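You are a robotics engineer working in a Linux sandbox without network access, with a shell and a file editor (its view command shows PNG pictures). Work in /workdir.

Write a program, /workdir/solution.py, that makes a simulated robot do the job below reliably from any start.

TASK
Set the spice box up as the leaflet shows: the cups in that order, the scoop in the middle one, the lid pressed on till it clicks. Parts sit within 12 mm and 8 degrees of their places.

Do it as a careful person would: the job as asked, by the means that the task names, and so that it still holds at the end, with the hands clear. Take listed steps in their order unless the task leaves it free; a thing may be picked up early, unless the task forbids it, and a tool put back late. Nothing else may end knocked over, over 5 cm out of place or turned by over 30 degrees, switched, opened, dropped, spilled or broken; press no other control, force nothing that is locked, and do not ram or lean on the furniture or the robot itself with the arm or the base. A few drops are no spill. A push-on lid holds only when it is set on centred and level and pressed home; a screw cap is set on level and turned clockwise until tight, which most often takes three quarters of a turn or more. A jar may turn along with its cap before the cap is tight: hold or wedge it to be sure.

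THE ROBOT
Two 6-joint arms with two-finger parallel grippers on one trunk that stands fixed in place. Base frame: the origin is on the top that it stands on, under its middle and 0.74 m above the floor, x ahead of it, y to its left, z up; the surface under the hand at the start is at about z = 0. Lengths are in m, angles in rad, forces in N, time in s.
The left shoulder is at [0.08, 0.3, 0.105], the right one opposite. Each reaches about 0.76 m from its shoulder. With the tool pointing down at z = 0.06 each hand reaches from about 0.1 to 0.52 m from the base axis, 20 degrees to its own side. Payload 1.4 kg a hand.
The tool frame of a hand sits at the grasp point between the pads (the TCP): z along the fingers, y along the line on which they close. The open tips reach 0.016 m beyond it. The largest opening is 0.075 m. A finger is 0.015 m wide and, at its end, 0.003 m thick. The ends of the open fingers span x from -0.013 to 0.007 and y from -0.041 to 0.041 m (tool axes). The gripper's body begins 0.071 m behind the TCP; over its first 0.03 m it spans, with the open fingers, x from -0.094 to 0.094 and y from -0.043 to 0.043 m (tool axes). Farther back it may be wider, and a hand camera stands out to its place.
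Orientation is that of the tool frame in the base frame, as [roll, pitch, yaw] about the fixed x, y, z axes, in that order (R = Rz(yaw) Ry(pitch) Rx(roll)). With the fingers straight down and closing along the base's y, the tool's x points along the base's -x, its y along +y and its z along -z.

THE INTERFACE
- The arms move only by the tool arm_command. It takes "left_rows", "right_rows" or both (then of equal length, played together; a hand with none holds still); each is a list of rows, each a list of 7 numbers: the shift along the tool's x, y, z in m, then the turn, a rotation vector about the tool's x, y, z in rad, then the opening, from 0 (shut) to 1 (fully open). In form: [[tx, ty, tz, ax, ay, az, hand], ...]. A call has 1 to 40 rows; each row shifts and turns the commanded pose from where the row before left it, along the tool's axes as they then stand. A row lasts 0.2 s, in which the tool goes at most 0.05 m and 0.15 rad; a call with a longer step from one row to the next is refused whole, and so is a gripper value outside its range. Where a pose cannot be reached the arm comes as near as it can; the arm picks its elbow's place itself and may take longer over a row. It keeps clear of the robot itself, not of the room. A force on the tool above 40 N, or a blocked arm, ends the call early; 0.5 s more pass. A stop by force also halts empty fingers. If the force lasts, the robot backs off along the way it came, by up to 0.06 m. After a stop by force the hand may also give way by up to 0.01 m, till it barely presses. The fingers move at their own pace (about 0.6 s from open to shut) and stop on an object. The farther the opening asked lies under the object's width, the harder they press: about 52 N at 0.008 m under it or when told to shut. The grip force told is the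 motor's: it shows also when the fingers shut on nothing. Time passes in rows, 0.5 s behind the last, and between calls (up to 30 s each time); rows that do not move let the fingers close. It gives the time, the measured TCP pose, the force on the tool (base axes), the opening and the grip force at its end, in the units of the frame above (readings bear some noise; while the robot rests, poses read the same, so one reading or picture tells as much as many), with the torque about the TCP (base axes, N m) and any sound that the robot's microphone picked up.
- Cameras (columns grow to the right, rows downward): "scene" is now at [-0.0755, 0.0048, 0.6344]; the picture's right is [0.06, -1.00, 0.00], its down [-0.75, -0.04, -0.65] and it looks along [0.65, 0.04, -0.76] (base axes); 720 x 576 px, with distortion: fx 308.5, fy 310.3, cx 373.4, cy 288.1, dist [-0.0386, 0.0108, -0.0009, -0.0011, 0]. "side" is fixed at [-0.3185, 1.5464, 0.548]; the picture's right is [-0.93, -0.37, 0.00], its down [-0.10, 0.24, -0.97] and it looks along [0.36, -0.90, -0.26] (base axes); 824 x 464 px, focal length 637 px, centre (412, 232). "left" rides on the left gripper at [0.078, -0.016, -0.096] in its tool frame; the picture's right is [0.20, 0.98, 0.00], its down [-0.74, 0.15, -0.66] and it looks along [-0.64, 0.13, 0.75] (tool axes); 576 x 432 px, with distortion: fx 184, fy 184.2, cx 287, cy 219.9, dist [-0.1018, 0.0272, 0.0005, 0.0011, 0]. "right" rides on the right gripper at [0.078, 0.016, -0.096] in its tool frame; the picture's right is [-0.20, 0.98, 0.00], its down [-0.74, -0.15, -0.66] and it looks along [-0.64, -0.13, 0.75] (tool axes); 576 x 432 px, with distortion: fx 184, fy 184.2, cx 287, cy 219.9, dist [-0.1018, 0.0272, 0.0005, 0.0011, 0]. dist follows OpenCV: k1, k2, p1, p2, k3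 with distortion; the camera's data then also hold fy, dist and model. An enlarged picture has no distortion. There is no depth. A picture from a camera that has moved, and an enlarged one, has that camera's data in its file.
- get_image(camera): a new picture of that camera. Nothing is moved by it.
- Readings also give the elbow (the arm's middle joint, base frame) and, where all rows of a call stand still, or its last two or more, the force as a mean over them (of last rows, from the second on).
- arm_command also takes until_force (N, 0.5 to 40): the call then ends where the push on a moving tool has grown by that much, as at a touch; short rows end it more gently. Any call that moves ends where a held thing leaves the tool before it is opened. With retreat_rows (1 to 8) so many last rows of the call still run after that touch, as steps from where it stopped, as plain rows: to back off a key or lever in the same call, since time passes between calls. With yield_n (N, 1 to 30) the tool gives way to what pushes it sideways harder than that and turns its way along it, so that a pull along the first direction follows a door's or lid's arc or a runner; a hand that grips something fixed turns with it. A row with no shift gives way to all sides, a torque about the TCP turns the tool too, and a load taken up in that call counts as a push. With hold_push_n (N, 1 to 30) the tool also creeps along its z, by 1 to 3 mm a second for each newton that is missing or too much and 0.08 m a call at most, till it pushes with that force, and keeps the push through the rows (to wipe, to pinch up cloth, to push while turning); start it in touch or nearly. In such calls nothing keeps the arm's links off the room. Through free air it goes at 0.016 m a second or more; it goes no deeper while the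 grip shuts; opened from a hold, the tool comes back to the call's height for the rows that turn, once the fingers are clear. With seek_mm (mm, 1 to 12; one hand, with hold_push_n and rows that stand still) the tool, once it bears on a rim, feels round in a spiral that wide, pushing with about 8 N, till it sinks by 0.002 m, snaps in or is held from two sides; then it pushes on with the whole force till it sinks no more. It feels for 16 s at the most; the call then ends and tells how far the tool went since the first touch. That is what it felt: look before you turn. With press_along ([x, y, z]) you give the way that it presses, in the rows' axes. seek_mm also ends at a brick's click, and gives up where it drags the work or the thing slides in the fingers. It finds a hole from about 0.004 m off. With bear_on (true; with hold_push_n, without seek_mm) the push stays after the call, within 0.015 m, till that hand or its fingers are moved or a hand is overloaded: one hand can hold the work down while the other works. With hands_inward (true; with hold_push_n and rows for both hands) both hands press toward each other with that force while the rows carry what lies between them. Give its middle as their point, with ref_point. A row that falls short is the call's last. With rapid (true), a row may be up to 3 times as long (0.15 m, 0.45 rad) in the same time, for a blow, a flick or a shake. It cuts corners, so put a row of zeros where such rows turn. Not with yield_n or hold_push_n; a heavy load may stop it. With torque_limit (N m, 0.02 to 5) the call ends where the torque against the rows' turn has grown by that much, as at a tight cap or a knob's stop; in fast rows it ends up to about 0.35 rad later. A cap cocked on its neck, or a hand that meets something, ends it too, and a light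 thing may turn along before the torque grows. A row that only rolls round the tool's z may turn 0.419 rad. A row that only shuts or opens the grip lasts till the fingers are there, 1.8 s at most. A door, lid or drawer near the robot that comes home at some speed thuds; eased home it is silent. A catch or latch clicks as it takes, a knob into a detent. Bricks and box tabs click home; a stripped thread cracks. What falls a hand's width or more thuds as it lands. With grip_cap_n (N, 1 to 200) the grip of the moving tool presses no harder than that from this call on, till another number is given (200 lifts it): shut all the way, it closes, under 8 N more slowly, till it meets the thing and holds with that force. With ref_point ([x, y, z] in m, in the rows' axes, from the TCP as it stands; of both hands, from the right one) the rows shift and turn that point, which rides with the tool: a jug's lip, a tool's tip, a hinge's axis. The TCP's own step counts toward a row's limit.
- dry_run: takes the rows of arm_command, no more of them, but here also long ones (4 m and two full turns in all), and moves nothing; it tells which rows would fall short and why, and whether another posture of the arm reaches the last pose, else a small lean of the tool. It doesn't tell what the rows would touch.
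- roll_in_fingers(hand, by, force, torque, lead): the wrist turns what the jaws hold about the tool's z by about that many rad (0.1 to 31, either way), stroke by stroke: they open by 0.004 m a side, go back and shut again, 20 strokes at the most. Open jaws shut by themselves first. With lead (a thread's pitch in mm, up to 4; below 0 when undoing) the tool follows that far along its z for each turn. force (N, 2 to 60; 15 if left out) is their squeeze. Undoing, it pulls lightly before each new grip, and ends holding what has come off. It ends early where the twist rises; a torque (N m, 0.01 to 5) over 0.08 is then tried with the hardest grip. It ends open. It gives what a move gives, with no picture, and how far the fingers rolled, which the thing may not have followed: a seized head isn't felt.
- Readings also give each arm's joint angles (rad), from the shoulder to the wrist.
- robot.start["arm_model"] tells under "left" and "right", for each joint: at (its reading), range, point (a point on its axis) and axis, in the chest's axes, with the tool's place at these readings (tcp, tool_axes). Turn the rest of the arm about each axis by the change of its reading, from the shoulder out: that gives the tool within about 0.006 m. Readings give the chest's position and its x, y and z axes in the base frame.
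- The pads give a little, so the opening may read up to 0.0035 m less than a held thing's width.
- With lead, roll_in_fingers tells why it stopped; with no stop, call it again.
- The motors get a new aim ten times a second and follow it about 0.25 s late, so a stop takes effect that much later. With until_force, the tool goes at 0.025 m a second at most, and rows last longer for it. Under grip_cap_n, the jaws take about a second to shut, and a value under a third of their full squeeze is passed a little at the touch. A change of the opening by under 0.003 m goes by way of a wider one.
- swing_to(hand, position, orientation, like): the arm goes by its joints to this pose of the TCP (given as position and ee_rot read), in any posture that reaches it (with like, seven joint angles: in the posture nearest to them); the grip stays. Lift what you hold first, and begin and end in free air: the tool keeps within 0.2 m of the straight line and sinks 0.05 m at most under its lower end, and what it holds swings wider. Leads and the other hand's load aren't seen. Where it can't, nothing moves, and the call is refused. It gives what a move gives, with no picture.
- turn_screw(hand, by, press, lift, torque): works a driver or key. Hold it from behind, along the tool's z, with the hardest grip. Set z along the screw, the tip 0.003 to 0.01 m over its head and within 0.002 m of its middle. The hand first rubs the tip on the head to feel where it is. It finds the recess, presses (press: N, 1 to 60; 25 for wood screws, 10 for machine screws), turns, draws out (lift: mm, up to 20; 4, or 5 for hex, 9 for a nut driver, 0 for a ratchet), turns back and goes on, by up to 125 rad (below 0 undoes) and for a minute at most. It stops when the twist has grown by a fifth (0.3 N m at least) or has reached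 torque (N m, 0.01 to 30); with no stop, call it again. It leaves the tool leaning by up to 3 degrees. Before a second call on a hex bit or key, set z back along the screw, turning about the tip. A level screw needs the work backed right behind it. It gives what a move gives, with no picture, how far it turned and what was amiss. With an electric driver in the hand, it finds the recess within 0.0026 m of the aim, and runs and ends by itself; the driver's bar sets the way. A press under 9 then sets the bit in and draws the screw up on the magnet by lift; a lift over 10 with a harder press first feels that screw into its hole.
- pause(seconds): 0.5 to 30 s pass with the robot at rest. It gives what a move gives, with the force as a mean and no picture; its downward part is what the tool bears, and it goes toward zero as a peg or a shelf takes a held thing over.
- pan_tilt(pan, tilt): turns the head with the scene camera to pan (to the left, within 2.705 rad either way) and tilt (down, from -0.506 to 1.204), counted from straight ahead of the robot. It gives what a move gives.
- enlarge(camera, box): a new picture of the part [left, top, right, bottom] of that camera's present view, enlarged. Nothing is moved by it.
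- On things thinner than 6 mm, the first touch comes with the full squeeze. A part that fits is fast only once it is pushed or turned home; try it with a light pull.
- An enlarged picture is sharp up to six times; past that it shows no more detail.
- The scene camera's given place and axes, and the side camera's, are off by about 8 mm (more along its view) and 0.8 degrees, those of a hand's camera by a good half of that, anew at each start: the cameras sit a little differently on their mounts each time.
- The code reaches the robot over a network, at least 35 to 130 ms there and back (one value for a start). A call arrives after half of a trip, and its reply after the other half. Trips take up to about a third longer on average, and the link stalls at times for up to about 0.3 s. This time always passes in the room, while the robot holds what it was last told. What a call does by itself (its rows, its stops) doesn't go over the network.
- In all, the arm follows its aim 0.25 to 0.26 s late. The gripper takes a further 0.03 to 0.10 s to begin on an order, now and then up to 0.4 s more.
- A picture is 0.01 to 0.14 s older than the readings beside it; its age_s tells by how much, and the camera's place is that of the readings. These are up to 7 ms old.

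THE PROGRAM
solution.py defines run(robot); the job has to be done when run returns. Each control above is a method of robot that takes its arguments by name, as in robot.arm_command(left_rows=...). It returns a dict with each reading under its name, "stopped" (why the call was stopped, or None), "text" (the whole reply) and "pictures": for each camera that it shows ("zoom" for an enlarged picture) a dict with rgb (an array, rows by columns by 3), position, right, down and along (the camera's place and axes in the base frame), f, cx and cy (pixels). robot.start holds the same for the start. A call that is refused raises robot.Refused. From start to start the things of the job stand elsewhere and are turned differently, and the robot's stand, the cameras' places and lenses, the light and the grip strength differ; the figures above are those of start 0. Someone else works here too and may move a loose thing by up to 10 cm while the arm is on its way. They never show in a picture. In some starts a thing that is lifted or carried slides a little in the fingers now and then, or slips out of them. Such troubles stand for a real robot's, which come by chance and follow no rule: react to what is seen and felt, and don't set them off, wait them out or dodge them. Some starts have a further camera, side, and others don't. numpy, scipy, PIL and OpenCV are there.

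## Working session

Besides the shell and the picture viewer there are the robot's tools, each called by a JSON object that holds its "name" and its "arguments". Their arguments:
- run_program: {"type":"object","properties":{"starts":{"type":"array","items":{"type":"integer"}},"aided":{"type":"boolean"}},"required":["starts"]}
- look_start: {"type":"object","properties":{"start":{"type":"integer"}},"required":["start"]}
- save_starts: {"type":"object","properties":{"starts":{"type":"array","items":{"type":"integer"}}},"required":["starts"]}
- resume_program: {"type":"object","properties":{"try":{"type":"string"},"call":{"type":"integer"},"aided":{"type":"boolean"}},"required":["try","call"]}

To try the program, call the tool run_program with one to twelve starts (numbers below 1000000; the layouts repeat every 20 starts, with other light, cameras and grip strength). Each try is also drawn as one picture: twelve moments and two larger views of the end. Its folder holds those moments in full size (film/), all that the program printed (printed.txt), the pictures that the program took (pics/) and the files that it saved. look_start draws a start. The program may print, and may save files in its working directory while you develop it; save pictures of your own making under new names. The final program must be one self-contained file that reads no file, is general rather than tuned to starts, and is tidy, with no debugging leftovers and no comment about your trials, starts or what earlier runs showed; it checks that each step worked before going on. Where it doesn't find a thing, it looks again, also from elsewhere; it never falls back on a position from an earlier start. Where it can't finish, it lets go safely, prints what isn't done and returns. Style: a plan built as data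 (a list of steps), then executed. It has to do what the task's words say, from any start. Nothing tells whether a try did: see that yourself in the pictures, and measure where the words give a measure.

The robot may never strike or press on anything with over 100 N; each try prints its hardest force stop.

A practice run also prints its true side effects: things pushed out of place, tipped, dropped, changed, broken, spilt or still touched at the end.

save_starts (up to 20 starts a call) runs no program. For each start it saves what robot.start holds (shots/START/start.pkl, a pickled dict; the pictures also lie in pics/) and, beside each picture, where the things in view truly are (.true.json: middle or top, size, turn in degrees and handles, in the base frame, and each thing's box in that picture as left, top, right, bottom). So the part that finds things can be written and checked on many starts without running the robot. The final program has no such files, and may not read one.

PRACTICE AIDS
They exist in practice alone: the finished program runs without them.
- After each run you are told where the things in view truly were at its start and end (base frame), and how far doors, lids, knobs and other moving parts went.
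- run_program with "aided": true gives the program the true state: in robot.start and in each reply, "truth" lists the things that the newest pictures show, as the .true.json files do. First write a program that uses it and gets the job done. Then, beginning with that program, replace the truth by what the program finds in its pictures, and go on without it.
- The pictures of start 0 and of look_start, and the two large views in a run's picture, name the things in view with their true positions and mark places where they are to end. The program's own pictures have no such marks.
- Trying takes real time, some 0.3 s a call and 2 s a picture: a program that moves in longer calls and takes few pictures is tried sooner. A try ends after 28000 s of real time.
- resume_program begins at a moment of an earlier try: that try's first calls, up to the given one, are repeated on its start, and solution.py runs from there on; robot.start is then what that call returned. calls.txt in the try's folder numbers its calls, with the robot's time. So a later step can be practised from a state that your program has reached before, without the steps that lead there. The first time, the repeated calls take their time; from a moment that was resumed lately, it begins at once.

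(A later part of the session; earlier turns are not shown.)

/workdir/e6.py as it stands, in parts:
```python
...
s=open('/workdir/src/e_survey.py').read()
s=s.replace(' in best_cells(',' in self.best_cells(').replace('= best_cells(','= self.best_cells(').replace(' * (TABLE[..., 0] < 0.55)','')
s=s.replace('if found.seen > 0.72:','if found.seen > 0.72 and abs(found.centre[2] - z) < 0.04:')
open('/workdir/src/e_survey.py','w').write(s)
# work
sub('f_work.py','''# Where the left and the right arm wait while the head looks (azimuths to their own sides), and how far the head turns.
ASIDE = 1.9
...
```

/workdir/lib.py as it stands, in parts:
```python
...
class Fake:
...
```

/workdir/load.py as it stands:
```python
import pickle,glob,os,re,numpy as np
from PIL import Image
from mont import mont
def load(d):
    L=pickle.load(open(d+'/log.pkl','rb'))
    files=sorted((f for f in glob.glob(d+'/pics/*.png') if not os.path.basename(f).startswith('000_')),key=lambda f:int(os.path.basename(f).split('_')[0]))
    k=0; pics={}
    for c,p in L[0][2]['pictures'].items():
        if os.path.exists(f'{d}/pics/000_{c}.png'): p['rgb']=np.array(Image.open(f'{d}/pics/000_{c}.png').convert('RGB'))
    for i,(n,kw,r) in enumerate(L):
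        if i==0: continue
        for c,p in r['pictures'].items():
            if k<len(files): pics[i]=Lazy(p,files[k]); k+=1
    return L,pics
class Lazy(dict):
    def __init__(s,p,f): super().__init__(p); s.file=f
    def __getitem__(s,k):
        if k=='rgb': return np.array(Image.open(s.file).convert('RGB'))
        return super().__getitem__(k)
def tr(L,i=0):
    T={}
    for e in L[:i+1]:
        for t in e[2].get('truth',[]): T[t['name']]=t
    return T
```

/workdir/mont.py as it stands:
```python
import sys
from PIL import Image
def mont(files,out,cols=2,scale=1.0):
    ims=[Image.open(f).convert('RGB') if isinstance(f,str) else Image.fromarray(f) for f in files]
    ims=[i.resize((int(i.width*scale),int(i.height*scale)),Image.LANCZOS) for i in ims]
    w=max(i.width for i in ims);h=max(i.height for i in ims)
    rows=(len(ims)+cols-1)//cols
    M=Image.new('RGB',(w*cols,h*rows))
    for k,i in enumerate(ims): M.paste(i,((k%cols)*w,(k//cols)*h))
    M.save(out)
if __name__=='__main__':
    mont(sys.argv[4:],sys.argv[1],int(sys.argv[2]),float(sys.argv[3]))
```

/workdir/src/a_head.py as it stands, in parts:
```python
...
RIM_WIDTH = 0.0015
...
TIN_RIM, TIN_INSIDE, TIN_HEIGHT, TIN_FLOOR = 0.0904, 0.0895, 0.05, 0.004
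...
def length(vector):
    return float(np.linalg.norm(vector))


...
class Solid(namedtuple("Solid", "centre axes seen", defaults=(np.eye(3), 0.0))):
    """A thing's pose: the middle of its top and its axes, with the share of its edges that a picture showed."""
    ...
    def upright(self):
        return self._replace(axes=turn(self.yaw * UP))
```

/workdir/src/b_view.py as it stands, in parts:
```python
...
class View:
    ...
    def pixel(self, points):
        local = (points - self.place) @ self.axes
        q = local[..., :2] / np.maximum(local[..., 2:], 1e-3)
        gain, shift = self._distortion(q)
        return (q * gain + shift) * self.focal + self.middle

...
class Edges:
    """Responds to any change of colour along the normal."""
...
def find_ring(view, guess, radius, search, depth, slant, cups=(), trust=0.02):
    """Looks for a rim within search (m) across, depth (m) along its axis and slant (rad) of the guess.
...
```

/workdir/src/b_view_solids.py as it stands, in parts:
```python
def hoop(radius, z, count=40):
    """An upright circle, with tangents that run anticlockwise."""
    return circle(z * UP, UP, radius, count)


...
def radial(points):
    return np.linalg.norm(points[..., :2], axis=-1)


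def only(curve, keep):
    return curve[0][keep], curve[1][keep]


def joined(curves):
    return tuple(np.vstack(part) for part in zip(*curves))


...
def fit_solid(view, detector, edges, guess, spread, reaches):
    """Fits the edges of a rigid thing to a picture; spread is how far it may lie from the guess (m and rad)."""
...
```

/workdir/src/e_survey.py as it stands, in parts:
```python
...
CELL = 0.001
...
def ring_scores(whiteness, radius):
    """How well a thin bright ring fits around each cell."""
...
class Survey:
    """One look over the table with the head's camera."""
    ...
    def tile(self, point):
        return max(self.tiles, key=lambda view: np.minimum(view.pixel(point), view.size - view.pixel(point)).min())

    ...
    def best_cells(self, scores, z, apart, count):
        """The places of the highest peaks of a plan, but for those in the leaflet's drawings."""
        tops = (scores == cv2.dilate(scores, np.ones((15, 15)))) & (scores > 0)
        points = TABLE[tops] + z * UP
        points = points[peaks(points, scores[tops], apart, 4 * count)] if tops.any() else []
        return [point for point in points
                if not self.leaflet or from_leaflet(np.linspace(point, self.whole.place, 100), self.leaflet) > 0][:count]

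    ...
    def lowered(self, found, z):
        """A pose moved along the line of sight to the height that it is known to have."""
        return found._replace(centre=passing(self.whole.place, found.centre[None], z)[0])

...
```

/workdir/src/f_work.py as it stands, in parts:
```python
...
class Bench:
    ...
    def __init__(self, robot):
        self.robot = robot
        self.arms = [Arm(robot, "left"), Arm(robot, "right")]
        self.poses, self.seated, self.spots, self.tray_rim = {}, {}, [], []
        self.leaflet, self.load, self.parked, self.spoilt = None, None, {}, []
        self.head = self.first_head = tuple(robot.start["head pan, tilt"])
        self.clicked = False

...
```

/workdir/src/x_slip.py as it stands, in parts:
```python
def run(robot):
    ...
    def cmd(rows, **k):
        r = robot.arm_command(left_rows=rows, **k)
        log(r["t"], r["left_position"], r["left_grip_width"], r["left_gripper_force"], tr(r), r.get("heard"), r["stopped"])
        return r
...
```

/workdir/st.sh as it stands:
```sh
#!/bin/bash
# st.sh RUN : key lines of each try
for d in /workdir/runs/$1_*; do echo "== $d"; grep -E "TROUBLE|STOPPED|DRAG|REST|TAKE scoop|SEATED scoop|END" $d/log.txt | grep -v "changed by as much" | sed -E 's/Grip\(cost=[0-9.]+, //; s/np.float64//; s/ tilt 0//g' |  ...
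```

{"name": "run_program", "arguments": {"starts": [12,14,15,16,17,19,20,3], "aided": true}}

```text
start 12: the program ran to its end; ended at 921 s after 505 calls; force stops 0; side effects: none; picture: runs/028_start12/film.png
truly, at the start (base frame, m): round spice tin middle [0.365, -0.076, 0.025], turned -92.0 degrees; turmeric cup middle [0.201, 0.16, 0.021], turned 29.0 degrees; red chilli cup middle [0.55, 0.222, 0.021], turned 133.0 degrees; coconut cup middle [0.166, -0.129, 0.021], turned -156.0 degrees; mustard seed cup middle [0.453, 0.111, 0.025], turned -8.0 degrees; pink salt cup middle [0.431, 0.268, 0.025], turned -147.0 degrees; cardamom cup middle [0.191, 0.068, 0.021], turned -166.0 degrees; cumin cup middle [0.27, 0.275, 0.025], turned -65.0 degrees; spice scoop middle [0.447, -0.531, 0.006], turned -29.0 degrees; spice tin lid middle [0.363, -0.309, 0.023], turned -95.0 degrees; teal tray middle [0.342, -0.338, 0.006], turned -95.0 degrees; blue tray middle [0.369, 0.185, 0.006], turned -90.0 degrees; leaflet middle [0.65, -0.163, 0.133], turned -91.0 degrees
truly, at the end (base frame, m): round spice tin middle [0.365, -0.076, 0.025], turned -92.0 degrees; turmeric cup middle [0.363, -0.076, 0.025], turned 9.0 degrees; red chilli cup middle [0.421, -0.072, 0.025], turned 123.0 degrees; coconut cup middle [0.398, -0.124, 0.025], turned -166.0 degrees; mustard seed cup middle [0.338, -0.129, 0.025], turned -8.0 degrees; pink salt cup middle [0.305, -0.08, 0.025], turned -168.0 degrees; cardamom cup middle [0.331, -0.025, 0.025], turned 174.0 degrees; cumin cup middle [0.39, -0.02, 0.025], turned -76.0 degrees; spice scoop middle [0.364, -0.077, 0.039], turned -85.0 degrees; spice tin lid middle [0.365, -0.076, 0.06], turned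 -45.0 degrees
The spice box is set up.

start 14: the program ran to its end; ended at 574 s after 317 calls; force stops 0; side effects: none; picture: runs/028_start14/film.png
truly, at the start (base frame, m): round spice tin middle [0.421, -0.048, 0.025], turned 176.0 degrees; turmeric cup middle [0.369, 0.323, 0.025], turned -90.0 degrees; red chilli cup middle [0.594, 0.25, 0.021], turned 30.0 degrees; coconut cup middle [0.283, 0.149, 0.025], turned -123.0 degrees; mustard seed cup middle [0.22, -0.011, 0.021], turned -38.0 degrees; pink salt cup middle [0.426, 0.191, 0.025], turned -48.0 degrees; cardamom cup middle [0.178, 0.205, 0.021], turned 166.0 degrees; cumin cup middle [0.413, 0.423, 0.021], turned -156.0 degrees; spice scoop middle [0.17, -0.196, 0.006], turned -63.0 degrees; spice tin lid middle [0.374, -0.296, 0.023], turned -92.0 degrees; blue tray middle [0.369, 0.235, 0.006], turned -90.0 degrees; teal tray middle [0.369, -0.329, 0.006], turned -92.0 degrees; leaflet middle [0.641, -0.033, 0.133], turned -91.0 degrees; tea masala tin middle [0.429, 0.342, -0.281], turned -96.0 degrees; sev box middle [0.326, 0.342, -0.293], turned -87.0 degrees; pickle jar middle [0.429, 0.438, -0.28], turned -82.0 degrees
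truly, at the end (base frame, m): round spice tin middle [0.421, -0.047, 0.025], turned 177.0 degrees; turmeric cup middle [0.421, -0.046, 0.025], turned -143.0 degrees; red chilli cup middle [0.482, -0.045, 0.025], turned 33.0 degrees; coconut cup middle [0.457, -0.096, 0.025], turned -84.0 degrees; mustard seed cup middle [0.396, -0.1, 0.025], turned -57.0 degrees; pink salt cup middle [0.361, -0.053, 0.025], turned -47.0 degrees; cardamom cup middle [0.385, 0.002, 0.025], turned 77.0 degrees; cumin cup middle [0.445, 0.008, 0.025], turned -146.0 degrees; spice scoop middle [0.423, -0.046, 0.039], turned -85.0 degrees; spice tin lid middle [0.421, -0.047, 0.06], turned -66.0 degrees
The spice box is set up.

start 15: the program ran to its end; ended at 698 s after 350 calls; force stops 0; side effects: none; picture: runs/028_start15/film.png
truly, at the start (base frame, m): round spice tin middle [0.363, -0.127, 0.025], turned 8.0 degrees; turmeric cup middle [0.191, -0.005, 0.021], turned 140.0 degrees; red chilli cup middle [0.383, 0.077, 0.025], turned 59.0 degrees; coconut cup middle [0.324, 0.343, 0.021], turned -55.0 degrees; mustard seed cup middle [0.29, 0.118, 0.025], turned 63.0 degrees; pink salt cup middle [0.43, 0.328, 0.021], turned -89.0 degrees; cardamom cup middle [0.166, 0.088, 0.021], turned 33.0 degrees; cumin cup middle [0.605, 0.124, 0.021], turned 168.0 degrees; spice scoop middle [0.264, -0.602, 0.006], turned -65.0 degrees; spice tin lid middle [0.364, -0.371, 0.023], turned -91.0 degrees; teal tray middle [0.345, -0.4, 0.006], turned -91.0 degrees; blue tray middle [0.369, 0.135, 0.006], turned -90.0 degrees; leaflet middle [0.63, -0.17, 0.133], turned -93.0 degrees
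truly, at the end (base frame, m): round spice tin middle [0.363, -0.126, 0.025], turned 8.0 degrees; turmeric cup middle [0.36, -0.128, 0.025], turned 101.0 degrees; red chilli cup middle [0.42, -0.127, 0.025], turned 18.0 degrees; coconut cup middle [0.39, -0.18, 0.025], turned -135.0 degrees; mustard seed cup middle [0.331, -0.179, 0.025], turned 43.0 degrees; pink salt cup middle [0.304, -0.127, 0.025], turned -110.0 degrees; cardamom cup middle [0.333, -0.075, 0.025], turned 52.0 degrees; cumin cup middle [0.392, -0.076, 0.025], turned -171.0 degrees; spice scoop middle [0.361, -0.128, 0.039], turned -90.0 degrees; spice tin lid middle [0.363, -0.126, 0.06], turned -51.0 degrees
The spice box is set up.

start 16: the program ran to its end; ended at 991 s after 1348 calls; force stops 0; side effects: none; picture: runs/028_start16/film.png
truly, at the start (base frame, m): round spice tin middle [0.393, -0.047, 0.025], turned -102.0 degrees; turmeric cup middle [0.168, 0.326, 0.021], turned 70.0 degrees; red chilli cup middle [0.196, 0.167, 0.021], turned 170.0 degrees; coconut cup middle [0.183, 0.073, 0.021], turned 91.0 degrees; mustard seed cup middle [0.382, 0.278, 0.025], turned 90.0 degrees; pink salt cup middle [0.486, 0.267, 0.025], turned 76.0 degrees; cardamom cup middle [0.179, -0.106, 0.021], turned -109.0 degrees; cumin cup middle [0.384, 0.358, 0.025], turned -14.0 degrees; spice scoop middle [0.202, -0.393, 0.006], turned 37.0 degrees; spice tin lid middle [0.399, -0.298, 0.023], turned -86.0 degrees; blue tray middle [0.388, 0.257, 0.006], turned -89.0 degrees; teal tray middle [0.383, -0.329, 0.006], turned -86.0 degrees; leaflet middle [0.647, -0.003, 0.133], turned -90.0 degrees
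truly, at the end (base frame, m): round spice tin middle [0.393, -0.047, 0.025], turned -102.0 degrees; turmeric cup middle [0.393, -0.046, 0.025], turned 110.0 degrees; red chilli cup middle [0.453, -0.049, 0.025], turned 117.0 degrees; coconut cup middle [0.424, -0.097, 0.025], turned 121.0 degrees; mustard seed cup middle [0.365, -0.098, 0.025], turned 40.0 degrees; pink salt cup middle [0.333, -0.049, 0.025], turned 60.0 degrees; cardamom cup middle [0.36, 0.003, 0.025], turned -116.0 degrees; cumin cup middle [0.421, 0.006, 0.025], turned -144.0 degrees; spice scoop middle [0.393, -0.045, 0.039], turned -87.0 degrees; spice tin lid middle [0.393, -0.047, 0.06], turned -46.0 degrees
Trouble at 'put the turmeric cup in its place': the hand's camera does not find the turmeric where it was.
Trouble at 'put the pink salt cup in its place': the left arm was stopped as it rose: stopped in row 8 (left hand): the held thing left the tool; the commanded pose is now the measured one.
The spice box is set up.

start 17: the program ran to its end; ended at 945 s after 677 calls; force stops 0; side effects: none; picture: runs/028_start17/film.png
truly, at the start (base frame, m): round spice tin middle [0.415, -0.033, 0.025], turned -99.0 degrees; turmeric cup middle [0.27, 0.327, 0.025], turned 130.0 degrees; red chilli cup middle [0.566, 0.268, 0.021], turned 61.0 degrees; coconut cup middle [0.27, 0.205, 0.025], turned -121.0 degrees; mustard seed cup middle [0.228, 0.007, 0.021], turned -112.0 degrees; pink salt cup middle [0.439, 0.319, 0.025], turned 83.0 degrees; cardamom cup middle [0.354, 0.317, 0.025], turned -84.0 degrees; cumin cup middle [0.403, 0.131, 0.025], turned 75.0 degrees; spice scoop middle [0.242, -0.374, 0.01], turned -178.0 degrees; spice tin lid middle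 [0.393, -0.294, 0.023], turned -99.0 degrees; teal tray middle [0.371, -0.321, 0.006], turned -99.0 degrees; blue tray middle [0.369, 0.235, 0.006], turned -90.0 degrees; leaflet middle [0.645, -0.011, 0.133], turned -90.0 degrees
truly, at the end (base frame, m): round spice tin middle [0.415, -0.033, 0.025], turned -99.0 degrees; turmeric cup middle [0.416, -0.035, 0.025], turned 39.0 degrees; red chilli cup middle [0.475, -0.036, 0.025], turned 48.0 degrees; coconut cup middle [0.446, -0.085, 0.025], turned -131.0 degrees; mustard seed cup middle [0.388, -0.087, 0.025], turned -132.0 degrees; pink salt cup middle [0.355, -0.037, 0.025], turned 63.0 degrees; cardamom cup middle [0.384, 0.016, 0.025], turned -164.0 degrees; cumin cup middle [0.441, 0.018, 0.025], turned 135.0 degrees; spice scoop middle [0.242, -0.374, 0.01], turned -178.0 degrees; spice tin lid middle [0.393, -0.294, 0.023], turned -99.0 degrees
Trouble at 'lay the scoop in the middle cup': the tin is nowhere to be seen.
Trouble at 'lay the scoop in the middle cup': the tin is nowhere to be seen.
Trouble at 'lay the scoop in the middle cup': the tin is nowhere to be seen.
Trouble at 'lay the scoop in the middle cup': the tin is nowhere to be seen.
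Trouble at 'lay the scoop in the middle cup': the tin is nowhere to be seen.
Trouble at 'lay the scoop in the middle cup': the tin is nowhere to be seen.
Not done: lay the scoop in the middle cup; press the lid on till it clicks.

start 19: the program ran to its end; ended at 790 s after 392 calls; force stops 0; side effects: none; picture: runs/028_start19/film.png
truly, at the start (base frame, m): round spice tin middle [0.396, -0.145, 0.025], turned 171.0 degrees; turmeric cup middle [0.407, 0.138, 0.025], turned 52.0 degrees; red chilli cup middle [0.455, 0.034, 0.025], turned -143.0 degrees; coconut cup middle [0.275, 0.056, 0.025], turned -10.0 degrees; mustard seed cup middle [0.105, 0.136, 0.021], turned -41.0 degrees; pink salt cup middle [0.154, 0.024, 0.021], turned 156.0 degrees; cardamom cup middle [0.279, 0.165, 0.025], turned -2.0 degrees; cumin cup middle [0.402, 0.328, 0.021], turned 116.0 degrees; spice scoop middle [0.226, -0.384, 0.01], turned -118.0 degrees; spice tin lid middle [0.36, -0.4, 0.023], turned -92.0 degrees; teal tray middle [0.341, -0.429, 0.006], turned -92.0 degrees; blue tray middle [0.369, 0.135, 0.006], turned -90.0 degrees; leaflet middle [0.652, -0.155, 0.133], turned -90.0 degrees
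truly, at the end (base frame, m): round spice tin middle [0.397, -0.145, 0.025], turned 171.0 degrees; turmeric cup middle [0.4, -0.143, 0.025], turned 22.0 degrees; red chilli cup middle [0.457, -0.141, 0.025], turned -153.0 degrees; coconut cup middle [0.429, -0.194, 0.025], turned 30.0 degrees; mustard seed cup middle [0.371, -0.197, 0.025], turned -101.0 degrees; pink salt cup middle [0.338, -0.146, 0.025], turned 66.0 degrees; cardamom cup middle [0.364, -0.094, 0.025], turned -42.0 degrees; cumin cup middle [0.42, -0.088, 0.025], turned 54.0 degrees; spice scoop middle [0.4, -0.144, 0.039], turned -87.0 degrees; spice tin lid middle [0.397, -0.145, 0.06], turned -52.0 degrees
Trouble at 'put the turmeric cup in its place': no grip takes the turmeric on its way.
The spice box is set up.

start 20: the program ran to its end; ended at 862 s after 430 calls; force stops 1, the hardest at 42 N; side effects: none; picture: runs/028_start20/film.png
truly, at the start (base frame, m): round spice tin middle [0.354, -0.034, 0.025], turned -4.0 degrees; turmeric cup middle [0.578, 0.2, 0.021], turned -34.0 degrees; red chilli cup middle [0.416, 0.182, 0.025], turned 29.0 degrees; coconut cup middle [0.307, 0.278, 0.025], turned -102.0 degrees; mustard seed cup middle [0.283, 0.173, 0.025], turned 108.0 degrees; pink salt cup middle [0.43, 0.407, 0.021], turned -5.0 degrees; cardamom cup middle [0.176, 0.184, 0.021], turned 138.0 degrees; cumin cup middle [0.393, 0.281, 0.025], turned 33.0 degrees; spice scoop middle [0.221, -0.277, 0.008], turned 94.0 degrees; spice tin lid middle [0.378, -0.29, 0.023], turned -89.0 degrees; blue tray middle [0.369, 0.235, 0.006], turned -90.0 degrees; teal tray middle [0.361, -0.32, 0.006], turned -89.0 degrees; leaflet middle [0.64, -0.116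, 0.133], turned -90.0 degrees
truly, at the end (base frame, m): round spice tin middle [0.354, -0.034, 0.025], turned -4.0 degrees; turmeric cup middle [0.355, -0.033, 0.025], turned -74.0 degrees; red chilli cup middle [0.412, -0.036, 0.025], turned 39.0 degrees; coconut cup middle [0.381, -0.087, 0.025], turned 147.0 degrees; mustard seed cup middle [0.325, -0.081, 0.025], turned 78.0 degrees; pink salt cup middle [0.295, -0.031, 0.025], turned -55.0 degrees; cardamom cup middle [0.327, 0.02, 0.025], turned 148.0 degrees; cumin cup middle [0.386, 0.018, 0.025], turned -87.0 degrees; spice scoop middle [0.213, -0.276, 0.009], turned 94.0 degrees; spice tin lid middle [0.378, -0.29, 0.023], turned -89.0 degrees
Trouble at 'lay the scoop in the middle cup': the hand's camera does not find the scoop where it was.
Trouble at 'lay the scoop in the middle cup': the hand's camera does not find the scoop where it was.
Trouble at 'lay the scoop in the middle cup': the hand's camera does not find the scoop where it was.
Trouble at 'lay the scoop in the middle cup': the hand is blocked over the scoop.
Trouble at 'lay the scoop in the middle cup': the hand's camera does not find the scoop where it was.
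Trouble at 'lay the scoop in the middle cup': the hand's camera does not find the scoop where it was.
Not done: lay the scoop in the middle cup; press the lid on till it clicks.

start 3: the program ran to its end; ended at 692 s after 432 calls; force stops 0; side effects: none; picture: runs/028_start3/film.png
truly, at the start (base frame, m): round spice tin middle [0.363, 0.008, 0.025], turned 9.0 degrees; turmeric cup middle [0.189, 0.137, 0.021], turned -30.0 degrees; red chilli cup middle [0.357, 0.47, 0.021], turned -16.0 degrees; coconut cup middle [0.414, 0.237, 0.025], turned 96.0 degrees; mustard seed cup middle [0.204, 0.038, 0.021], turned -83.0 degrees; pink salt cup middle [0.216, 0.33, 0.021], turned 100.0 degrees; cardamom cup middle [0.16, 0.235, 0.021], turned -18.0 degrees; cumin cup middle [0.391, 0.315, 0.025], turned -175.0 degrees; spice scoop middle [0.164, -0.219, 0.006], turned 155.0 degrees; spice tin lid middle [0.41, -0.232, 0.023], turned -90.0 degrees; blue tray middle [0.38, 0.28, 0.006], turned -88.0 degrees; teal tray middle [0.392, -0.262, 0.006], turned -90.0 degrees; leaflet middle [0.648, 0.007, 0.133], turned -91.0 degrees
truly, at the end (base frame, m): round spice tin middle [0.363, 0.009, 0.025], turned 9.0 degrees; turmeric cup middle [0.363, 0.008, 0.025], turned -30.0 degrees; red chilli cup middle [0.42, 0.007, 0.025], turned -46.0 degrees; coconut cup middle [0.39, -0.045, 0.025], turned 36.0 degrees; mustard seed cup middle [0.331, -0.042, 0.025], turned -124.0 degrees; pink salt cup middle [0.304, 0.011, 0.025], turned 110.0 degrees; cardamom cup middle [0.335, 0.061, 0.025], turned -126.0 degrees; cumin cup middle [0.393, 0.06, 0.025], turned 111.0 degrees; spice scoop middle [0.364, 0.009, 0.039], turned -92.0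 degrees; spice tin lid middle [0.363, 0.009, 0.06], turned -50.0 degrees
Trouble at 'put the cumin cup in its place': the left arm was stopped on its way: stopped in row 12 (left hand): the held thing left the tool; the commanded pose is now the measured one.
Trouble at 'put the cumin cup in its place': the left arm was stopped as it rose: stopped in row 8 (left hand): the held thing left the tool; the commanded pose is now the measured one.
The spice box is set up.
```

```bash
cd /workdir; ./st.sh 028
```

```text
== /workdir/runs/028_start12
[315 529s] REST cumin [ 0.25 -0.01  0.04] 0.0 -60.0
[418 697s] TAKE scoop right cost 0.4 tilt 25 yaw -29 point=(0.02, 0, 0), depth=0.006, facing=0, slide=0, width=0.0075, opening=0.016)
[429 743s] REST scoop [0.32 0.11 0.01] 0.0 0.0
[436 764s] TAKE scoop left cost 1.1 tilt 30 yaw -0 point=(0.02, 0, 0), depth=0.006, facing=0, slide=0, width=0.0075, opening=0.016)
[468 841s]   SEATED scoop [ 1.05 -0.07 -0.44] [-0.09 -0.16  1.77] true [-2  9 -5] yaw -85
[505 921s] END turm [-2  0 -4] chil [56  4 -4] coco [ 33 -48  -4] must [-27 -53  -4] pink [-60  -4  -4] card [-34  51  -4] cumi [25 56 -4] scoo [-2  9 -5] yaw -85 lid [ 0  0 2
== /workdir/runs/028_start14
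[259 436s] TAKE scoop right cost 2.3 tilt 20 yaw 115 point=(0.02, 0, 0), depth=0.006, facing=3.141592653589793, slide=0, width=0.0075, opening=0.016)
[286 509s]   SEATED scoop [-0.4   1.99  0.07] [-0.22  0.12 -0.05] true [ 1 11 -5] yaw -85
[317 574s] END turm [ 0  1 -4] chil [61  2 -4] coco [ 36 -49  -4] must [-25 -53  -4] pink [-60  -6  -4] card [-36  49  -4] cumi [24 55 -4] scoo [ 1 11 -5] yaw -85 lid [ 0  0 2
== /workdir/runs/028_start15
[216 394s] REST cumin [ 0.22 -0.14  0.04] 0.0 -70.0
[275 490s] TAKE scoop right cost 0.8 tilt 14 yaw -64 point=(0.02, 0, 0), depth=0.006, facing=0, slide=0, width=0.0075, opening=0.016)
[286 556s] REST scoop [ 0.22 -0.17  0.01] -60.0 -60.0
[295 586s] TAKE scoop right cost 1.0 tilt 14 yaw 120 point=(0.02, 0, 0), depth=0.006, facing=3.141592653589793, slide=0, width=0.0075, opening=0.016)
[320 638s]   SEATED scoop [ 0.37  0.72 -0.47] [ 0.3  -1.1   0.08] true [-2  9 -5] yaw -90
[350 698s] END turm [-3 -2 -4] chil [57 -1 -4] coco [ 27 -54  -4] must [-32 -53  -4] pink [-59  -1  -4] card [-30  51  -4] cumi [29 50 -4] scoo [-2  8 -5] yaw -90 lid [ 0  0 2
== /workdir/runs/028_start16
[439 134s] TROUBLE the hand's camera does not find the turmeric where it was
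[1078 475s] REST mustard [ 0.28 -0.13  0.04] 0.0 -60.0
[1124 582s] STOPPED stopped in row 8 (left hand): the held thing left the tool; the commanded pose is now the measured one
[1124 582s] TROUBLE the left arm was stopped as it rose: stopped in row 8 (left hand): the held thing left the tool; the commanded pose is now the measured one
[1267 773s] TAKE scoop right cost 0.8 tilt 14 yaw 37 point=(0.02, 0, 0), depth=0.006, facing=0, slide=0, width=0.0075, opening=0.016)
[1278 821s] REST scoop [0.28 0.06 0.01] 0.0 0.0
[1285 840s] TAKE scoop left cost 0.5 tilt 25 yaw -0 point=(0.02, 0, 0), depth=0.006, facing=0, slide=0, width=0.0075, opening=0.016)
[1316 915s]   SEATED scoop [-0.92 -0.04 -0.15] [-0.19 -0.1   0.43] true [-1 12 -5] yaw -87
[1348 991s] END turm [ 0  1 -4] chil [60 -2 -4] coco [ 31 -50  -4] must [-28 -51  -4] pink [-60  -2  -4] card [-33  50  -4] cumi [28 53 -4] scoo [-1 12 -5] yaw -87 lid [ 0  0 
== /workdir/runs/028_start17
[341 562s] TROUBLE the tin is nowhere to be seen
[407 640s] TROUBLE the tin is nowhere to be seen
[475 718s] TROUBLE the tin is nowhere to be seen
[543 794s] TROUBLE the tin is nowhere to be seen
[610 868s] TROUBLE the tin is nowhere to be seen
[676 942s] TROUBLE the tin is nowhere to be seen
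[677 942s] END turm [ 1 -2 -4] chil [60 -3 -4] coco [ 31 -52  -4] must [-27 -54  -4] pink [-60  -4  -4] card [-31  49  -4] cumi [26 51 -4] scoo [-163 -341  -34] yaw -178 lid [
== /workdir/runs/028_start19
[221 418s] REST cumin [ 0.27 -0.06  0.04] 0.0 -60.0
[278 510s] TAKE scoop right cost 1.9 tilt 8 yaw 16 point=(0, 0, 0), depth=0.006, facing=(2.356194490192345), slide=0, width=0.024, opening=0.032)
[287 556s] REST scoop [ 0.26 -0.07  0.01] -120.0 15.0
[294 572s] TAKE scoop right cost 0.5 tilt 20 yaw 60 point=(0.02, 0, 0), depth=0.006, facing=3.141592653589793, slide=0, width=0.0075, opening=0.016)
[323 628s]   SEATED scoop [ 0.52  0.59 -0.04] [-0.04  0.07  0.06] true [ 3 11 -5] yaw -87
[323 628s] TROUBLE no grip takes the turmeric on its way
[392 790s] END turm [ 3  2 -4] chil [60  4 -4] coco [ 32 -49  -4] must [-26 -52  -4] pink [-59  -1  -4] card [-33  51  -4] cumi [23 57 -4] scoo [ 2 11 -5] yaw -87 lid [ 0  0 2
== /workdir/runs/028_start20
[259 461s] DRAG right cost 2.7 tilt 14 yaw 274
[298 544s] TAKE scoop right cost 0.5 tilt 20 yaw -68 point=(0.02, 0, 0), depth=0.006, facing=0, slide=0, width=0.0075, opening=0.016)
[300 570s] TROUBLE the hand's camera does not find the scoop where it was
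[315 578s] TAKE scoop right cost 1.0 tilt 20 yaw -63 point=(0.02, 0, 0), depth=0.006, facing=0, slide=0, width=0.0075, opening=0.016)
[317 606s] TROUBLE the hand's camera does not find the scoop where it was
[359 677s] TAKE scoop right cost 0.8 tilt 20 yaw -79 point=(0.02, 0, 0), depth=0.006, facing=0, slide=0, width=0.0075, opening=0.016)
[363 716s] TROUBLE the hand's camera does not find the scoop where it was
[378 727s] TAKE scoop right cost 0.4 tilt 20 yaw -81 point=(0.02, 0, 0), depth=0.006, facing=0, slide=0, width=0.0075, opening=0.016)
[381 761s] STOPPED stopped in row 13 (right hand): the force on the tool passed its limit at 42 N (the readings are from after the stop); the commanded pose is now the measure
[381 761s] TROUBLE the hand is blocked over the scoop
[397 770s] TAKE scoop right cost 2.1 tilt 20 yaw -57 point=(0.022, 0, 0), depth=0.006, facing=0, slide=0, width=0.0075, opening=0.013)
[399 796s] TROUBLE the hand's camera does not find the scoop where it was
[426 830s] TAKE scoop right cost 2.0 tilt 20 yaw -64 point=(0.022, 0, 0), depth=0.006, facing=0, slide=0, width=0.0075, opening=0.013)
[428 855s] TROUBLE the hand's camera does not find the scoop where it was
[430 862s] END turm [ 1  1 -4] chil [58 -2 -4] coco [ 27 -53  -4] must [-29 -47  -4] pink [-59   3  -4] card [-27  54  -4] cumi [32 52 -4] scoo [-140 -252  -35] tilt 85 yaw 94
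== /workdir/runs/028_start3
[292 404s] STOPPED stopped in row 12 (left hand): the held thing left the tool; the commanded pose is now the measured one
[292 404s] TROUBLE the left arm was stopped on its way: stopped in row 12 (left hand): the held thing left the tool; the commanded pose is now the measured one
[315 460s] STOPPED stopped in row 8 (left hand): the held thing left the tool; the commanded pose is now the measured one
[315 460s] TROUBLE the left arm was stopped as it rose: stopped in row 8 (left hand): the held thing left the tool; the commanded pose is now the measured one
[374 559s] TAKE scoop right cost 1.8 tilt 14 yaw 335 point=(0.02, 0, 0), depth=0.006, facing=3.141592653589793, slide=0, width=0.0075, opening=0.016)
[400 628s]   SEATED scoop [-0.27  1.14  0.1 ] [-0.21 -0.07  0.2 ] true [ 1 11 -5] yaw -92
[432 692s] END turm [ 0 -1 -4] chil [57 -2 -4] coco [ 27 -54  -4] must [-32 -51  -4] pink [-59   2  -4] card [-28  52  -4] cumi [30 51 -4] scoo [ 1 10 -5] yaw -92 lid [ 0  0 2
```

```bash
cd /workdir; cat > t32.py <<'EOF'
from lib import *
import sys
d=sys.argv[1]; L,p=load('runs/'+d)
ks=[i for i,e in enumerate(L) if e[0]=='get_image']
for k in ks[:int(sys.argv[2])]:
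    f=Fake(L,p); f.i=k-1; S=Survey(f,None); T=tr(L,k)
    t=np.array(T['round spice tin']['centre'])
    sc=ring_scores(S.whiteness,TIN_RIM)
    print(k,t,[ (np.round(pt[:2],3), round(float(sc[int(round(pt[0]/CELL)),int(round((pt[1]+.76)/CELL))]),2), round(find_ring(S.tile(pt), Solid(pt), TIN_RIM, 0.003, 0.0, 0.01, trust=0.003).seen,2)) for pt in S.best_cells(sc,TIN_HEIGHT,.03,3)],[L[j][0] for j in range(k+7,k+9)])
    if k==ks[1]:
        v=S.tile(t); q=v.pixel(t).astype(int); cv2.imwrite('/tmp/m.png',cv2.resize(v.image[max(q[1]-170,0):q[1]+130,max(q[0]-200,0):q[0]+200,::-1],None,fx=2,fy=2))
EOF
python t32.py 028_start17 4 | cut -c1-330; sed -n '/DRAG/,/TROUBLE/p' runs/028_start20/log.txt | grep -v "survey cups" | cut -c1-150; awk '/SEATED cumin/{f=1} f' runs/028_start19/log.txt | grep -E "SURVEY|sight tin|SEATED|TROUBLE" | cut -c1-220
```

```text
15 [ 0.415 -0.033  0.025] [(array([ 0.381, -0.292]), 0.83, np.float64(0.39)), (array([ 0.441, -0.041]), 0.83, np.float64(0.41)), (array([ 0.394, -0.036]), 0.74, np.float64(0.3))] ['enlarge', 'enlarge']
26 [ 0.415 -0.033  0.025] [(array([ 0.428, -0.042]), 0.82, np.float64(0.52)), (array([ 0.381, -0.292]), 0.81, np.float64(0.35)), (array([ 0.394, -0.036]), 0.61, np.float64(0.18))] ['enlarge', 'enlarge']
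39 [ 0.415 -0.033  0.025] [(array([ 0.381, -0.292]), 0.84, np.float64(0.36)), (array([ 0.428, -0.042]), 0.78, np.float64(0.4)), (array([ 0.394, -0.036]), 0.55, np.float64(0.21))] ['enlarge', 'enlarge']
51 [ 0.415 -0.033  0.025] [(array([ 0.431, -0.043]), 0.83, np.float64(0.78)), (array([ 0.382, -0.29 ]), 0.83, np.float64(0.38)), (array([ 0.396, -0.035]), 0.75, np.float64(0.3))] ['enlarge', 'dry_run']
[259 461s] DRAG right cost 2.7 tilt 14 yaw 274
[262 483s]   sight scoop 0.85207033 [  7.68 -15.05   0.3 ] [-47.76   5.6 ] z 14.3 true [-16  -1   0] y93/94 t57/57
[264 489s]   sight scoop 0.69027185 [ 0.04 -0.49  1.46] [-48.14   5.61] z 15.8 true [-16  -1   2] y94/94 t58/57
[266 493s]   sight scoop 0.6797014 [-0.12 -0.43 -0.22] [-48.14   5.61] z 15.5 true [-16  -2   2] y94/94 t58/57
[268 500s] STOPPED stopped in row 4 (right hand): the force on the tool changed by as much as was asked; the commanded pose now lies on the row's line
[269 501s] STOPPED stopped in row 2 (right hand): the force on the tool changed by as much as was asked; the commanded pose now lies on the row's line
[269 501s]   down scoop short 5.873 [-0.92 -0.72  5.87]
[270 505s]   dragged [-25.79   0.87  -8.6 ] [ 0.  -0.7  1.3]
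[284 518s]   survey lid 0.80848837 0.77912384 [ 0.37 -0.29  0.02]
[285 518s]   survey scoop 0.44721827 [ 0.2  -0.28 -0.01]
[286 518s]   survey scoop 0.74195385 [ 0.16 -0.56  0.1 ]
[297 544s]   survey scoop 0.4306528 [ 0.19 -0.27  0.01]
[298 544s]   survey scoop 0.89537233 [ 0.19 -0.63  0.03]
[298 544s] SURVEY tin [-18   5   0] turm [-17   5   0] chil [-18   4   0] coco [-18   6   0] must [-16   7   0] pink [-15   6   0] card [-15   4   0] 
[298 544s] TAKE scoop right cost 0.5 tilt 20 yaw -68 Grip(cost=0, point=(0.02, 0, 0), depth=0.006, facing=0, slide=0, width=0.0075, opening=0.016)
[300 570s]   sight scoop 0.40444693 [ 10.33 -23.65   8.62] [-5.22 26.55] z 22.6 true [  -5 -381    8] y-12/94 t28/85
[300 570s] TROUBLE the hand's camera does not find the scoop where it was
[256 495s]   SEATED cumin [1.02 2.07 0.  ] true [27 54 -4] tilt 0
[269 510s] SURVEY tin [ 2 -3  0] turm [ 5 -4  0] chil [ 6 -3  0] coco [ 7 -5  0] must [ 5 -5  0] pink [ 3 -4  0] card [ 3 -3  0] cumi [ 5 -2  0] lid [ 5 -8 -1] scoo [ 3 -9 -2] y-119/-118 seated ['turmeric', 'chilli', 'co
[307 601s]   sight tin 2.323 [-3.96  5.35 -3.98] [-0.89 -0.47] 3.617
[322 628s]   sight tin 2.812 [ 0.72 -0.95  0.68] [ 0.   -0.01] 4.06
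[323 628s]   SEATED scoop [ 0.52  0.59 -0.04] [-0.04  0.07  0.06] true [ 3 11 -5] tilt 0 yaw -87
[323 628s] TROUBLE no grip takes the turmeric on its way
[338 674s] SURVEY tin [ 2 -3  0] turm [ 5 -4  0] chil [ 6 -3  0] coco [ 7 -5  0] must [ 5 -5  0] pink [ 3 -4  0] card [ 3 -3  0] cumi [ 5 -2  0] lid [ 5 -8 -1] scoo [ 5 -6  0] y-87/-87 seated ['scoop', 'turmeric', 'chill
[352 712s]   sight tin 1.583 [1.57 1.32 0.33] [-0.39  0.16] 3.519
[364 731s]   sight tin 2.552 [1.31 1.96 1.47] [-0.43  0.77] 3.719
[364 731s]   SEATED chilli [ 1.56 -1.75  0.  ] true [60  4 -4] tilt 0
[375 753s]   sight tin 2.25 [ 0.92 -1.34 -0.22] [ 0.7  -0.64] 3.925
[389 775s]   sight tin 2.917 [0.12 1.19 0.88] [ 0.12 -0.19] 4.666[ WARN:0@5.476] global loadsave.cpp:1063 imwrite_ Unsupported depth image for selected encoder is fallbacked to CV_8U.
```

View /tmp/m.png

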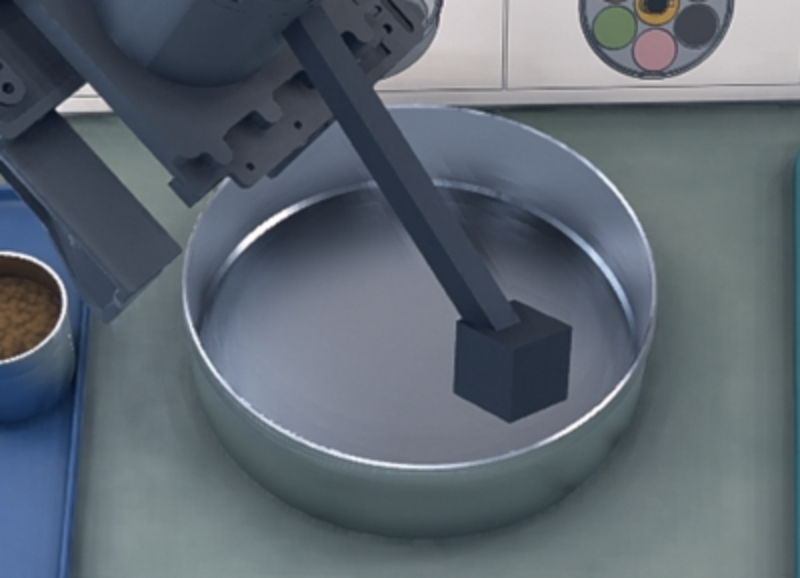

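```bash
cd /workdir && cat > t33.py <<'EOF'
from lib import *
import sys,glob,os
# collects surveys (whole + tiles + truth) into surveys/*.pkl
os.makedirs('surveys',exist_ok=True)
for d in sorted(glob.glob('runs/01[58]_*')+glob.glob('runs/02[248]_*')+glob.glob('runs/0[3-9]*')):
    if glob.glob('surveys/%s_*'%d[5:]): continue
    L,p=load(d)
    ks=[i for i,e in enumerate(L[:-6]) if e[0]=='get_image' and all(L[i+j][0]=='enlarge' for j in range(1,7))]
    done=set()
    for k in ks:
        T={}
        for e in L[:k+7]:
            for t in e[2].get('truth',[]): T[t['name']]=t
        if 'round spice tin' not in T: continue
        key=(sum(length(np.subtract(t['centre'],T['round spice tin']['centre'])[:2])<.08 for n,t in T.items() if n.endswith(' cup')),
             tuple(np.round(L[k][2].get('head pan, tilt',[0]),1)),tuple(np.round([e[2] for e in L[:k] if 'left_position' in e[2]][-1]['left_position'],1)),tuple(np.round([e[2] for e in L[:k] if 'left_position' in e[2]][-1]['right_position'],1)))
        if key in done: continue
        done.add(key)
        pickle.dump(([p[k+j] for j in range(7)],T,key),open('surveys/%s_%d.pkl'%(d[5:],k),'wb'))
print(len(glob.glob('surveys/*')))
EOF
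python t33.py; du -sh surveys; cat >> lib.py <<'EOF'
class Pics:
    """replays a stored survey; zooms are cut from the tiles"""
    def __init__(s,pics): s.pics=list(pics); s.i=0
    def get_image(s,camera): s.i=0; return {'pictures':{'scene':s.pics[0]}}
    def enlarge(s,camera,box): s.i+=1; return {'pictures':{'zoom':s.pics[s.i]}}
def stored(f):
    pics,T,key=pickle.load(open(f,'rb')); S=Survey(Pics(pics),None); S.zoom=lambda c,r: S.tile(c); return S,T,key
EOF
```

```text
94
756K	surveys
```

```bash
cd /workdir && cat load.py; cat > t34.py <<'EOF'
from lib import *
import glob,time
def tin_edges(eye):
    foot=hoop(TIN_RIM,-TIN_HEIGHT+.001,64)
    return joined([hoop(TIN_RIM+RIM_WIDTH/2,0,64),only(foot,((eye-foot[0])*foot[0])[:,:2].sum(1)>0)])
for f in sorted(glob.glob('surveys/*')):
    S,T,key=stored(f); t=np.array(T['round spice tin']['centre'])
    out=[]
    for pt in S.best_cells(ring_scores(S.whiteness,TIN_RIM),TIN_HEIGHT,.03,3):
        v=S.tile(pt)
        a=find_ring(v,Solid(pt),TIN_RIM,.003,0,.01,trust=.003)
        b=find_ring(v,Solid(pt),TIN_RIM,.016,0,.01,trust=.003)
        e=fit_solid(v,Edges(v.image,2.0),tin_edges,b.upright(),[.003]*3+[.01,.01,1e-6],(2,1))
        out.append("%s%.2f %.2f %.2f"%('*' if radial(b.centre-t)<.022 else ' ',a.seen,b.seen,e.seen))
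    if out[0][0]!='*' or float(out[0][1:5])<.8 or max(float(o[6:10]) for o in out[1:] if o[0]!='*')>.5: print(f[8:-4].ljust(18),key[0],' | '.join(out))
EOF
python t34.py
```

```text
import pickle,glob,os,re,numpy as np
from PIL import Image
from mont import mont
def load(d):
    L=pickle.load(open(d+'/log.pkl','rb'))
    files=sorted((f for f in glob.glob(d+'/pics/*.png') if not os.path.basename(f).startswith('000_')),key=lambda f:int(os.path.basename(f).split('_')[0]))
    k=0; pics={}
    for c,p in L[0][2]['pictures'].items():
        if os.path.exists(f'{d}/pics/000_{c}.png'): p['rgb']=np.array(Image.open(f'{d}/pics/000_{c}.png').convert('RGB'))
    for i,(n,kw,r) in enumerate(L):
        if i==0: continue
        for c,p in r['pictures'].items():
            if k<len(files): pics[i]=Lazy(p,files[k]); k+=1
    return L,pics
class Lazy(dict):
    def __init__(s,p,f): super().__init__(p); s.file=f
    def __getitem__(s,k):
        if k=='rgb': return np.array(Image.open(s.file).convert('RGB'))
        return super().__getitem__(k)
def tr(L,i=0):
    T={}
    for e in L[:i+1]:
        for t in e[2].get('truth',[]): T[t['name']]=t
    return T
015_start0_11      0  0.79 0.79 0.54 |  0.35 0.36 0.37 |  0.24 0.25 0.42
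015_start0_123     3  0.79 0.79 0.55 |  0.34 0.35 0.37 |  0.19 0.22 0.35
015_start0_751     7  0.79 0.79 0.52 |  0.35 0.35 0.35 |  0.20 0.20 0.32
015_start1_11      0  0.84 0.84 0.86 |  0.17 0.22 0.31
015_start1_267     7  0.96 0.96 0.75
015_start4_11      0 *0.68 0.67 0.79 |  0.19 0.23 0.39
018_start18_11     0 *0.88 0.89 0.86 |  0.50 0.51 0.57 |  0.21 0.22 0.26
018_start18_221    7 *0.94 0.94 0.75 |  0.53 0.53 0.57 |  0.23 0.24 0.27
018_start1_11      0  0.83 0.83 0.86
018_start1_234     6  0.94 0.94 0.67
018_start1_405     7  0.93 0.93 0.75
018_start1_84      2  0.83 0.83 0.87
018_start7_11      0 *0.70 0.70 0.70 |  0.19 0.19 0.26 |  0.18 0.12 0.28
018_start7_518     7 *0.77 0.77 0.73 |  0.14 0.15 0.31 |  0.11 0.15 0.32Traceback (most recent call last):
  File "/workdir/t34.py", line 15, in <module>
    if out[0][0]!='*' or float(out[0][1:5])<.8 or max(float(o[6:10]) for o in out[1:] if o[0]!='*')>.5: print(f[8:-4].ljust(18),key[0],' | '.join(out))
                                                  ~~~^^^^^^^^^^^^^^^^^^^^^^^^^^^^^^^^^^^^^^^^^^^^^^
ValueError: max() iterable argument is empty
```

```bash
cd /workdir && cat > t34.py <<'EOF'
from lib import *
import glob,time
def tin_edges(eye):
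    foot=hoop(TIN_RIM,-TIN_HEIGHT+.001,64)
    return joined([hoop(TIN_RIM+RIM_WIDTH/2,0,64),only(foot,((eye-foot[0])*foot[0])[:,:2].sum(1)>0)])
R=[]
for f in sorted(glob.glob('surveys/*')):
    S,T,key=stored(f); t=np.array(T['round spice tin']['centre'])
    out=[]
    for pt in S.best_cells(ring_scores(S.whiteness,TIN_RIM),TIN_HEIGHT,.03,3):
        v=S.tile(pt)
        b=find_ring(v,Solid(pt),TIN_RIM,.016,0,.01,trust=.003)
        e=fit_solid(v,Edges(v.image,2.0),tin_edges,b.upright(),[.003]*3+[.01,.01,1e-6],(2,1))
        out.append((radial(b.centre-t)<.04,b.seen,e.seen,*np.round((S.lowered(b,.05).centre-t)[:2]*1000)))
    R.append((f[8:-4],key[0],out))
pickle.dump(R,open('/tmp/R.pkl','wb'))
for f,n,out in R:
    tr_=[o for o in out if o[0]]; fa=[o for o in out if not o[0]]
    best=max(tr_,key=lambda o:o[1]+o[2]) if tr_ else None
    if best is None or best[1]<.68 or any(o[1]+o[2]>.95 for o in fa): print(f,n,np.round(best,2) if best else None,[np.round(o[1:3],2) for o in fa])
EOF
python t34.py
```

```text
015_start4_11 0 [ 1.    0.67  0.79 -7.    8.  ] [array([0.23, 0.39])]
018_start18_11 0 [ 1.    0.89  0.86 -4.   -7.  ] [array([0.51, 0.57]), array([0.22, 0.26])]
018_start18_221 7 [ 1.    0.94  0.75 -4.   -7.  ] [array([0.53, 0.57]), array([0.24, 0.27])]
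022_start18_13 0 [ 1.    0.88  0.86 -4.   -7.  ] [array([0.51, 0.57]), array([0.24, 0.31])]
022_start18_233 7 [ 1.    0.93  0.75 -3.   -7.  ] [array([0.5 , 0.57])]
022_start18_354 7 [ 1.    0.93  0.73 -4.   -7.  ] [array([0.5 , 0.61]), array([0.24, 0.23])]
022_start18_371 7 [ 1.    0.94  0.74 -4.   -7.  ] [array([0.47, 0.6 ]), array([0.14, 0.36])]
022_start18_388 7 [ 1.    0.95  0.77 -4.   -7.  ] [array([0.5 , 0.57])]
024_start18_15 0 [ 1.    0.85  0.85 -4.   -7.  ] [array([0.51, 0.55]), array([0.24, 0.28])]
024_start18_252 7 [ 1.    0.95  0.76 -3.   -7.  ] [array([0.5 , 0.55]), array([0.24, 0.28])]
028_start12_15 0 [ 1.    0.38  0.84 11.   -9.  ] [array([0.22, 0.33])]
028_start12_29 0 [ 1.    0.39  0.61 11.   -9.  ] [array([0.21, 0.3 ])]
028_start12_354 7 [  1.     0.45   0.72  12.   -14.  ] [array([0.28, 0.36]), array([0.19, 0.33])]
028_start12_369 7 [  1.     0.44   0.57   7.   -11.  ] [array([0.1 , 0.41])]
028_start12_385 7 [ 1.    0.47  0.57 10.   -8.  ] [array([0.15, 0.36]), array([0.17, 0.3 ])]
028_start12_43 0 [ 1.    0.35  0.71 11.   -9.  ] [array([0.26, 0.32])]
028_start17_15 0 [ 1.    0.68  0.77 15.   -8.  ] [array([0.39, 0.37])]
028_start17_26 0 [ 1.    0.52  0.73 14.   -8.  ] [array([0.35, 0.35])]
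028_start17_276 7 [ 1.    0.47  0.66 13.   -4.  ] [array([0.36, 0.37]), array([0.16, 0.31])]
028_start17_291 7 [ 1.    0.48  0.6  13.   -4.  ] [array([0.36, 0.36]), array([0.14, 0.36])]
028_start17_309 7 [  1.     0.41   0.45  12.   -10.  ] [array([0.36, 0.38]), array([0.1 , 0.28])]
028_start17_39 0 [ 1.    0.4   0.54 11.   -8.  ] [array([0.36, 0.37])]
028_start17_492 7 [ 1.    0.48  0.57 13.   -4.  ] [array([0.35, 0.36]), array([0.11, 0.28])]
028_start20_349 7 [  1.     0.57   0.74 -18.     5.  ] [array([0.15, 0.33]), array([0.15, 0.23])]
```

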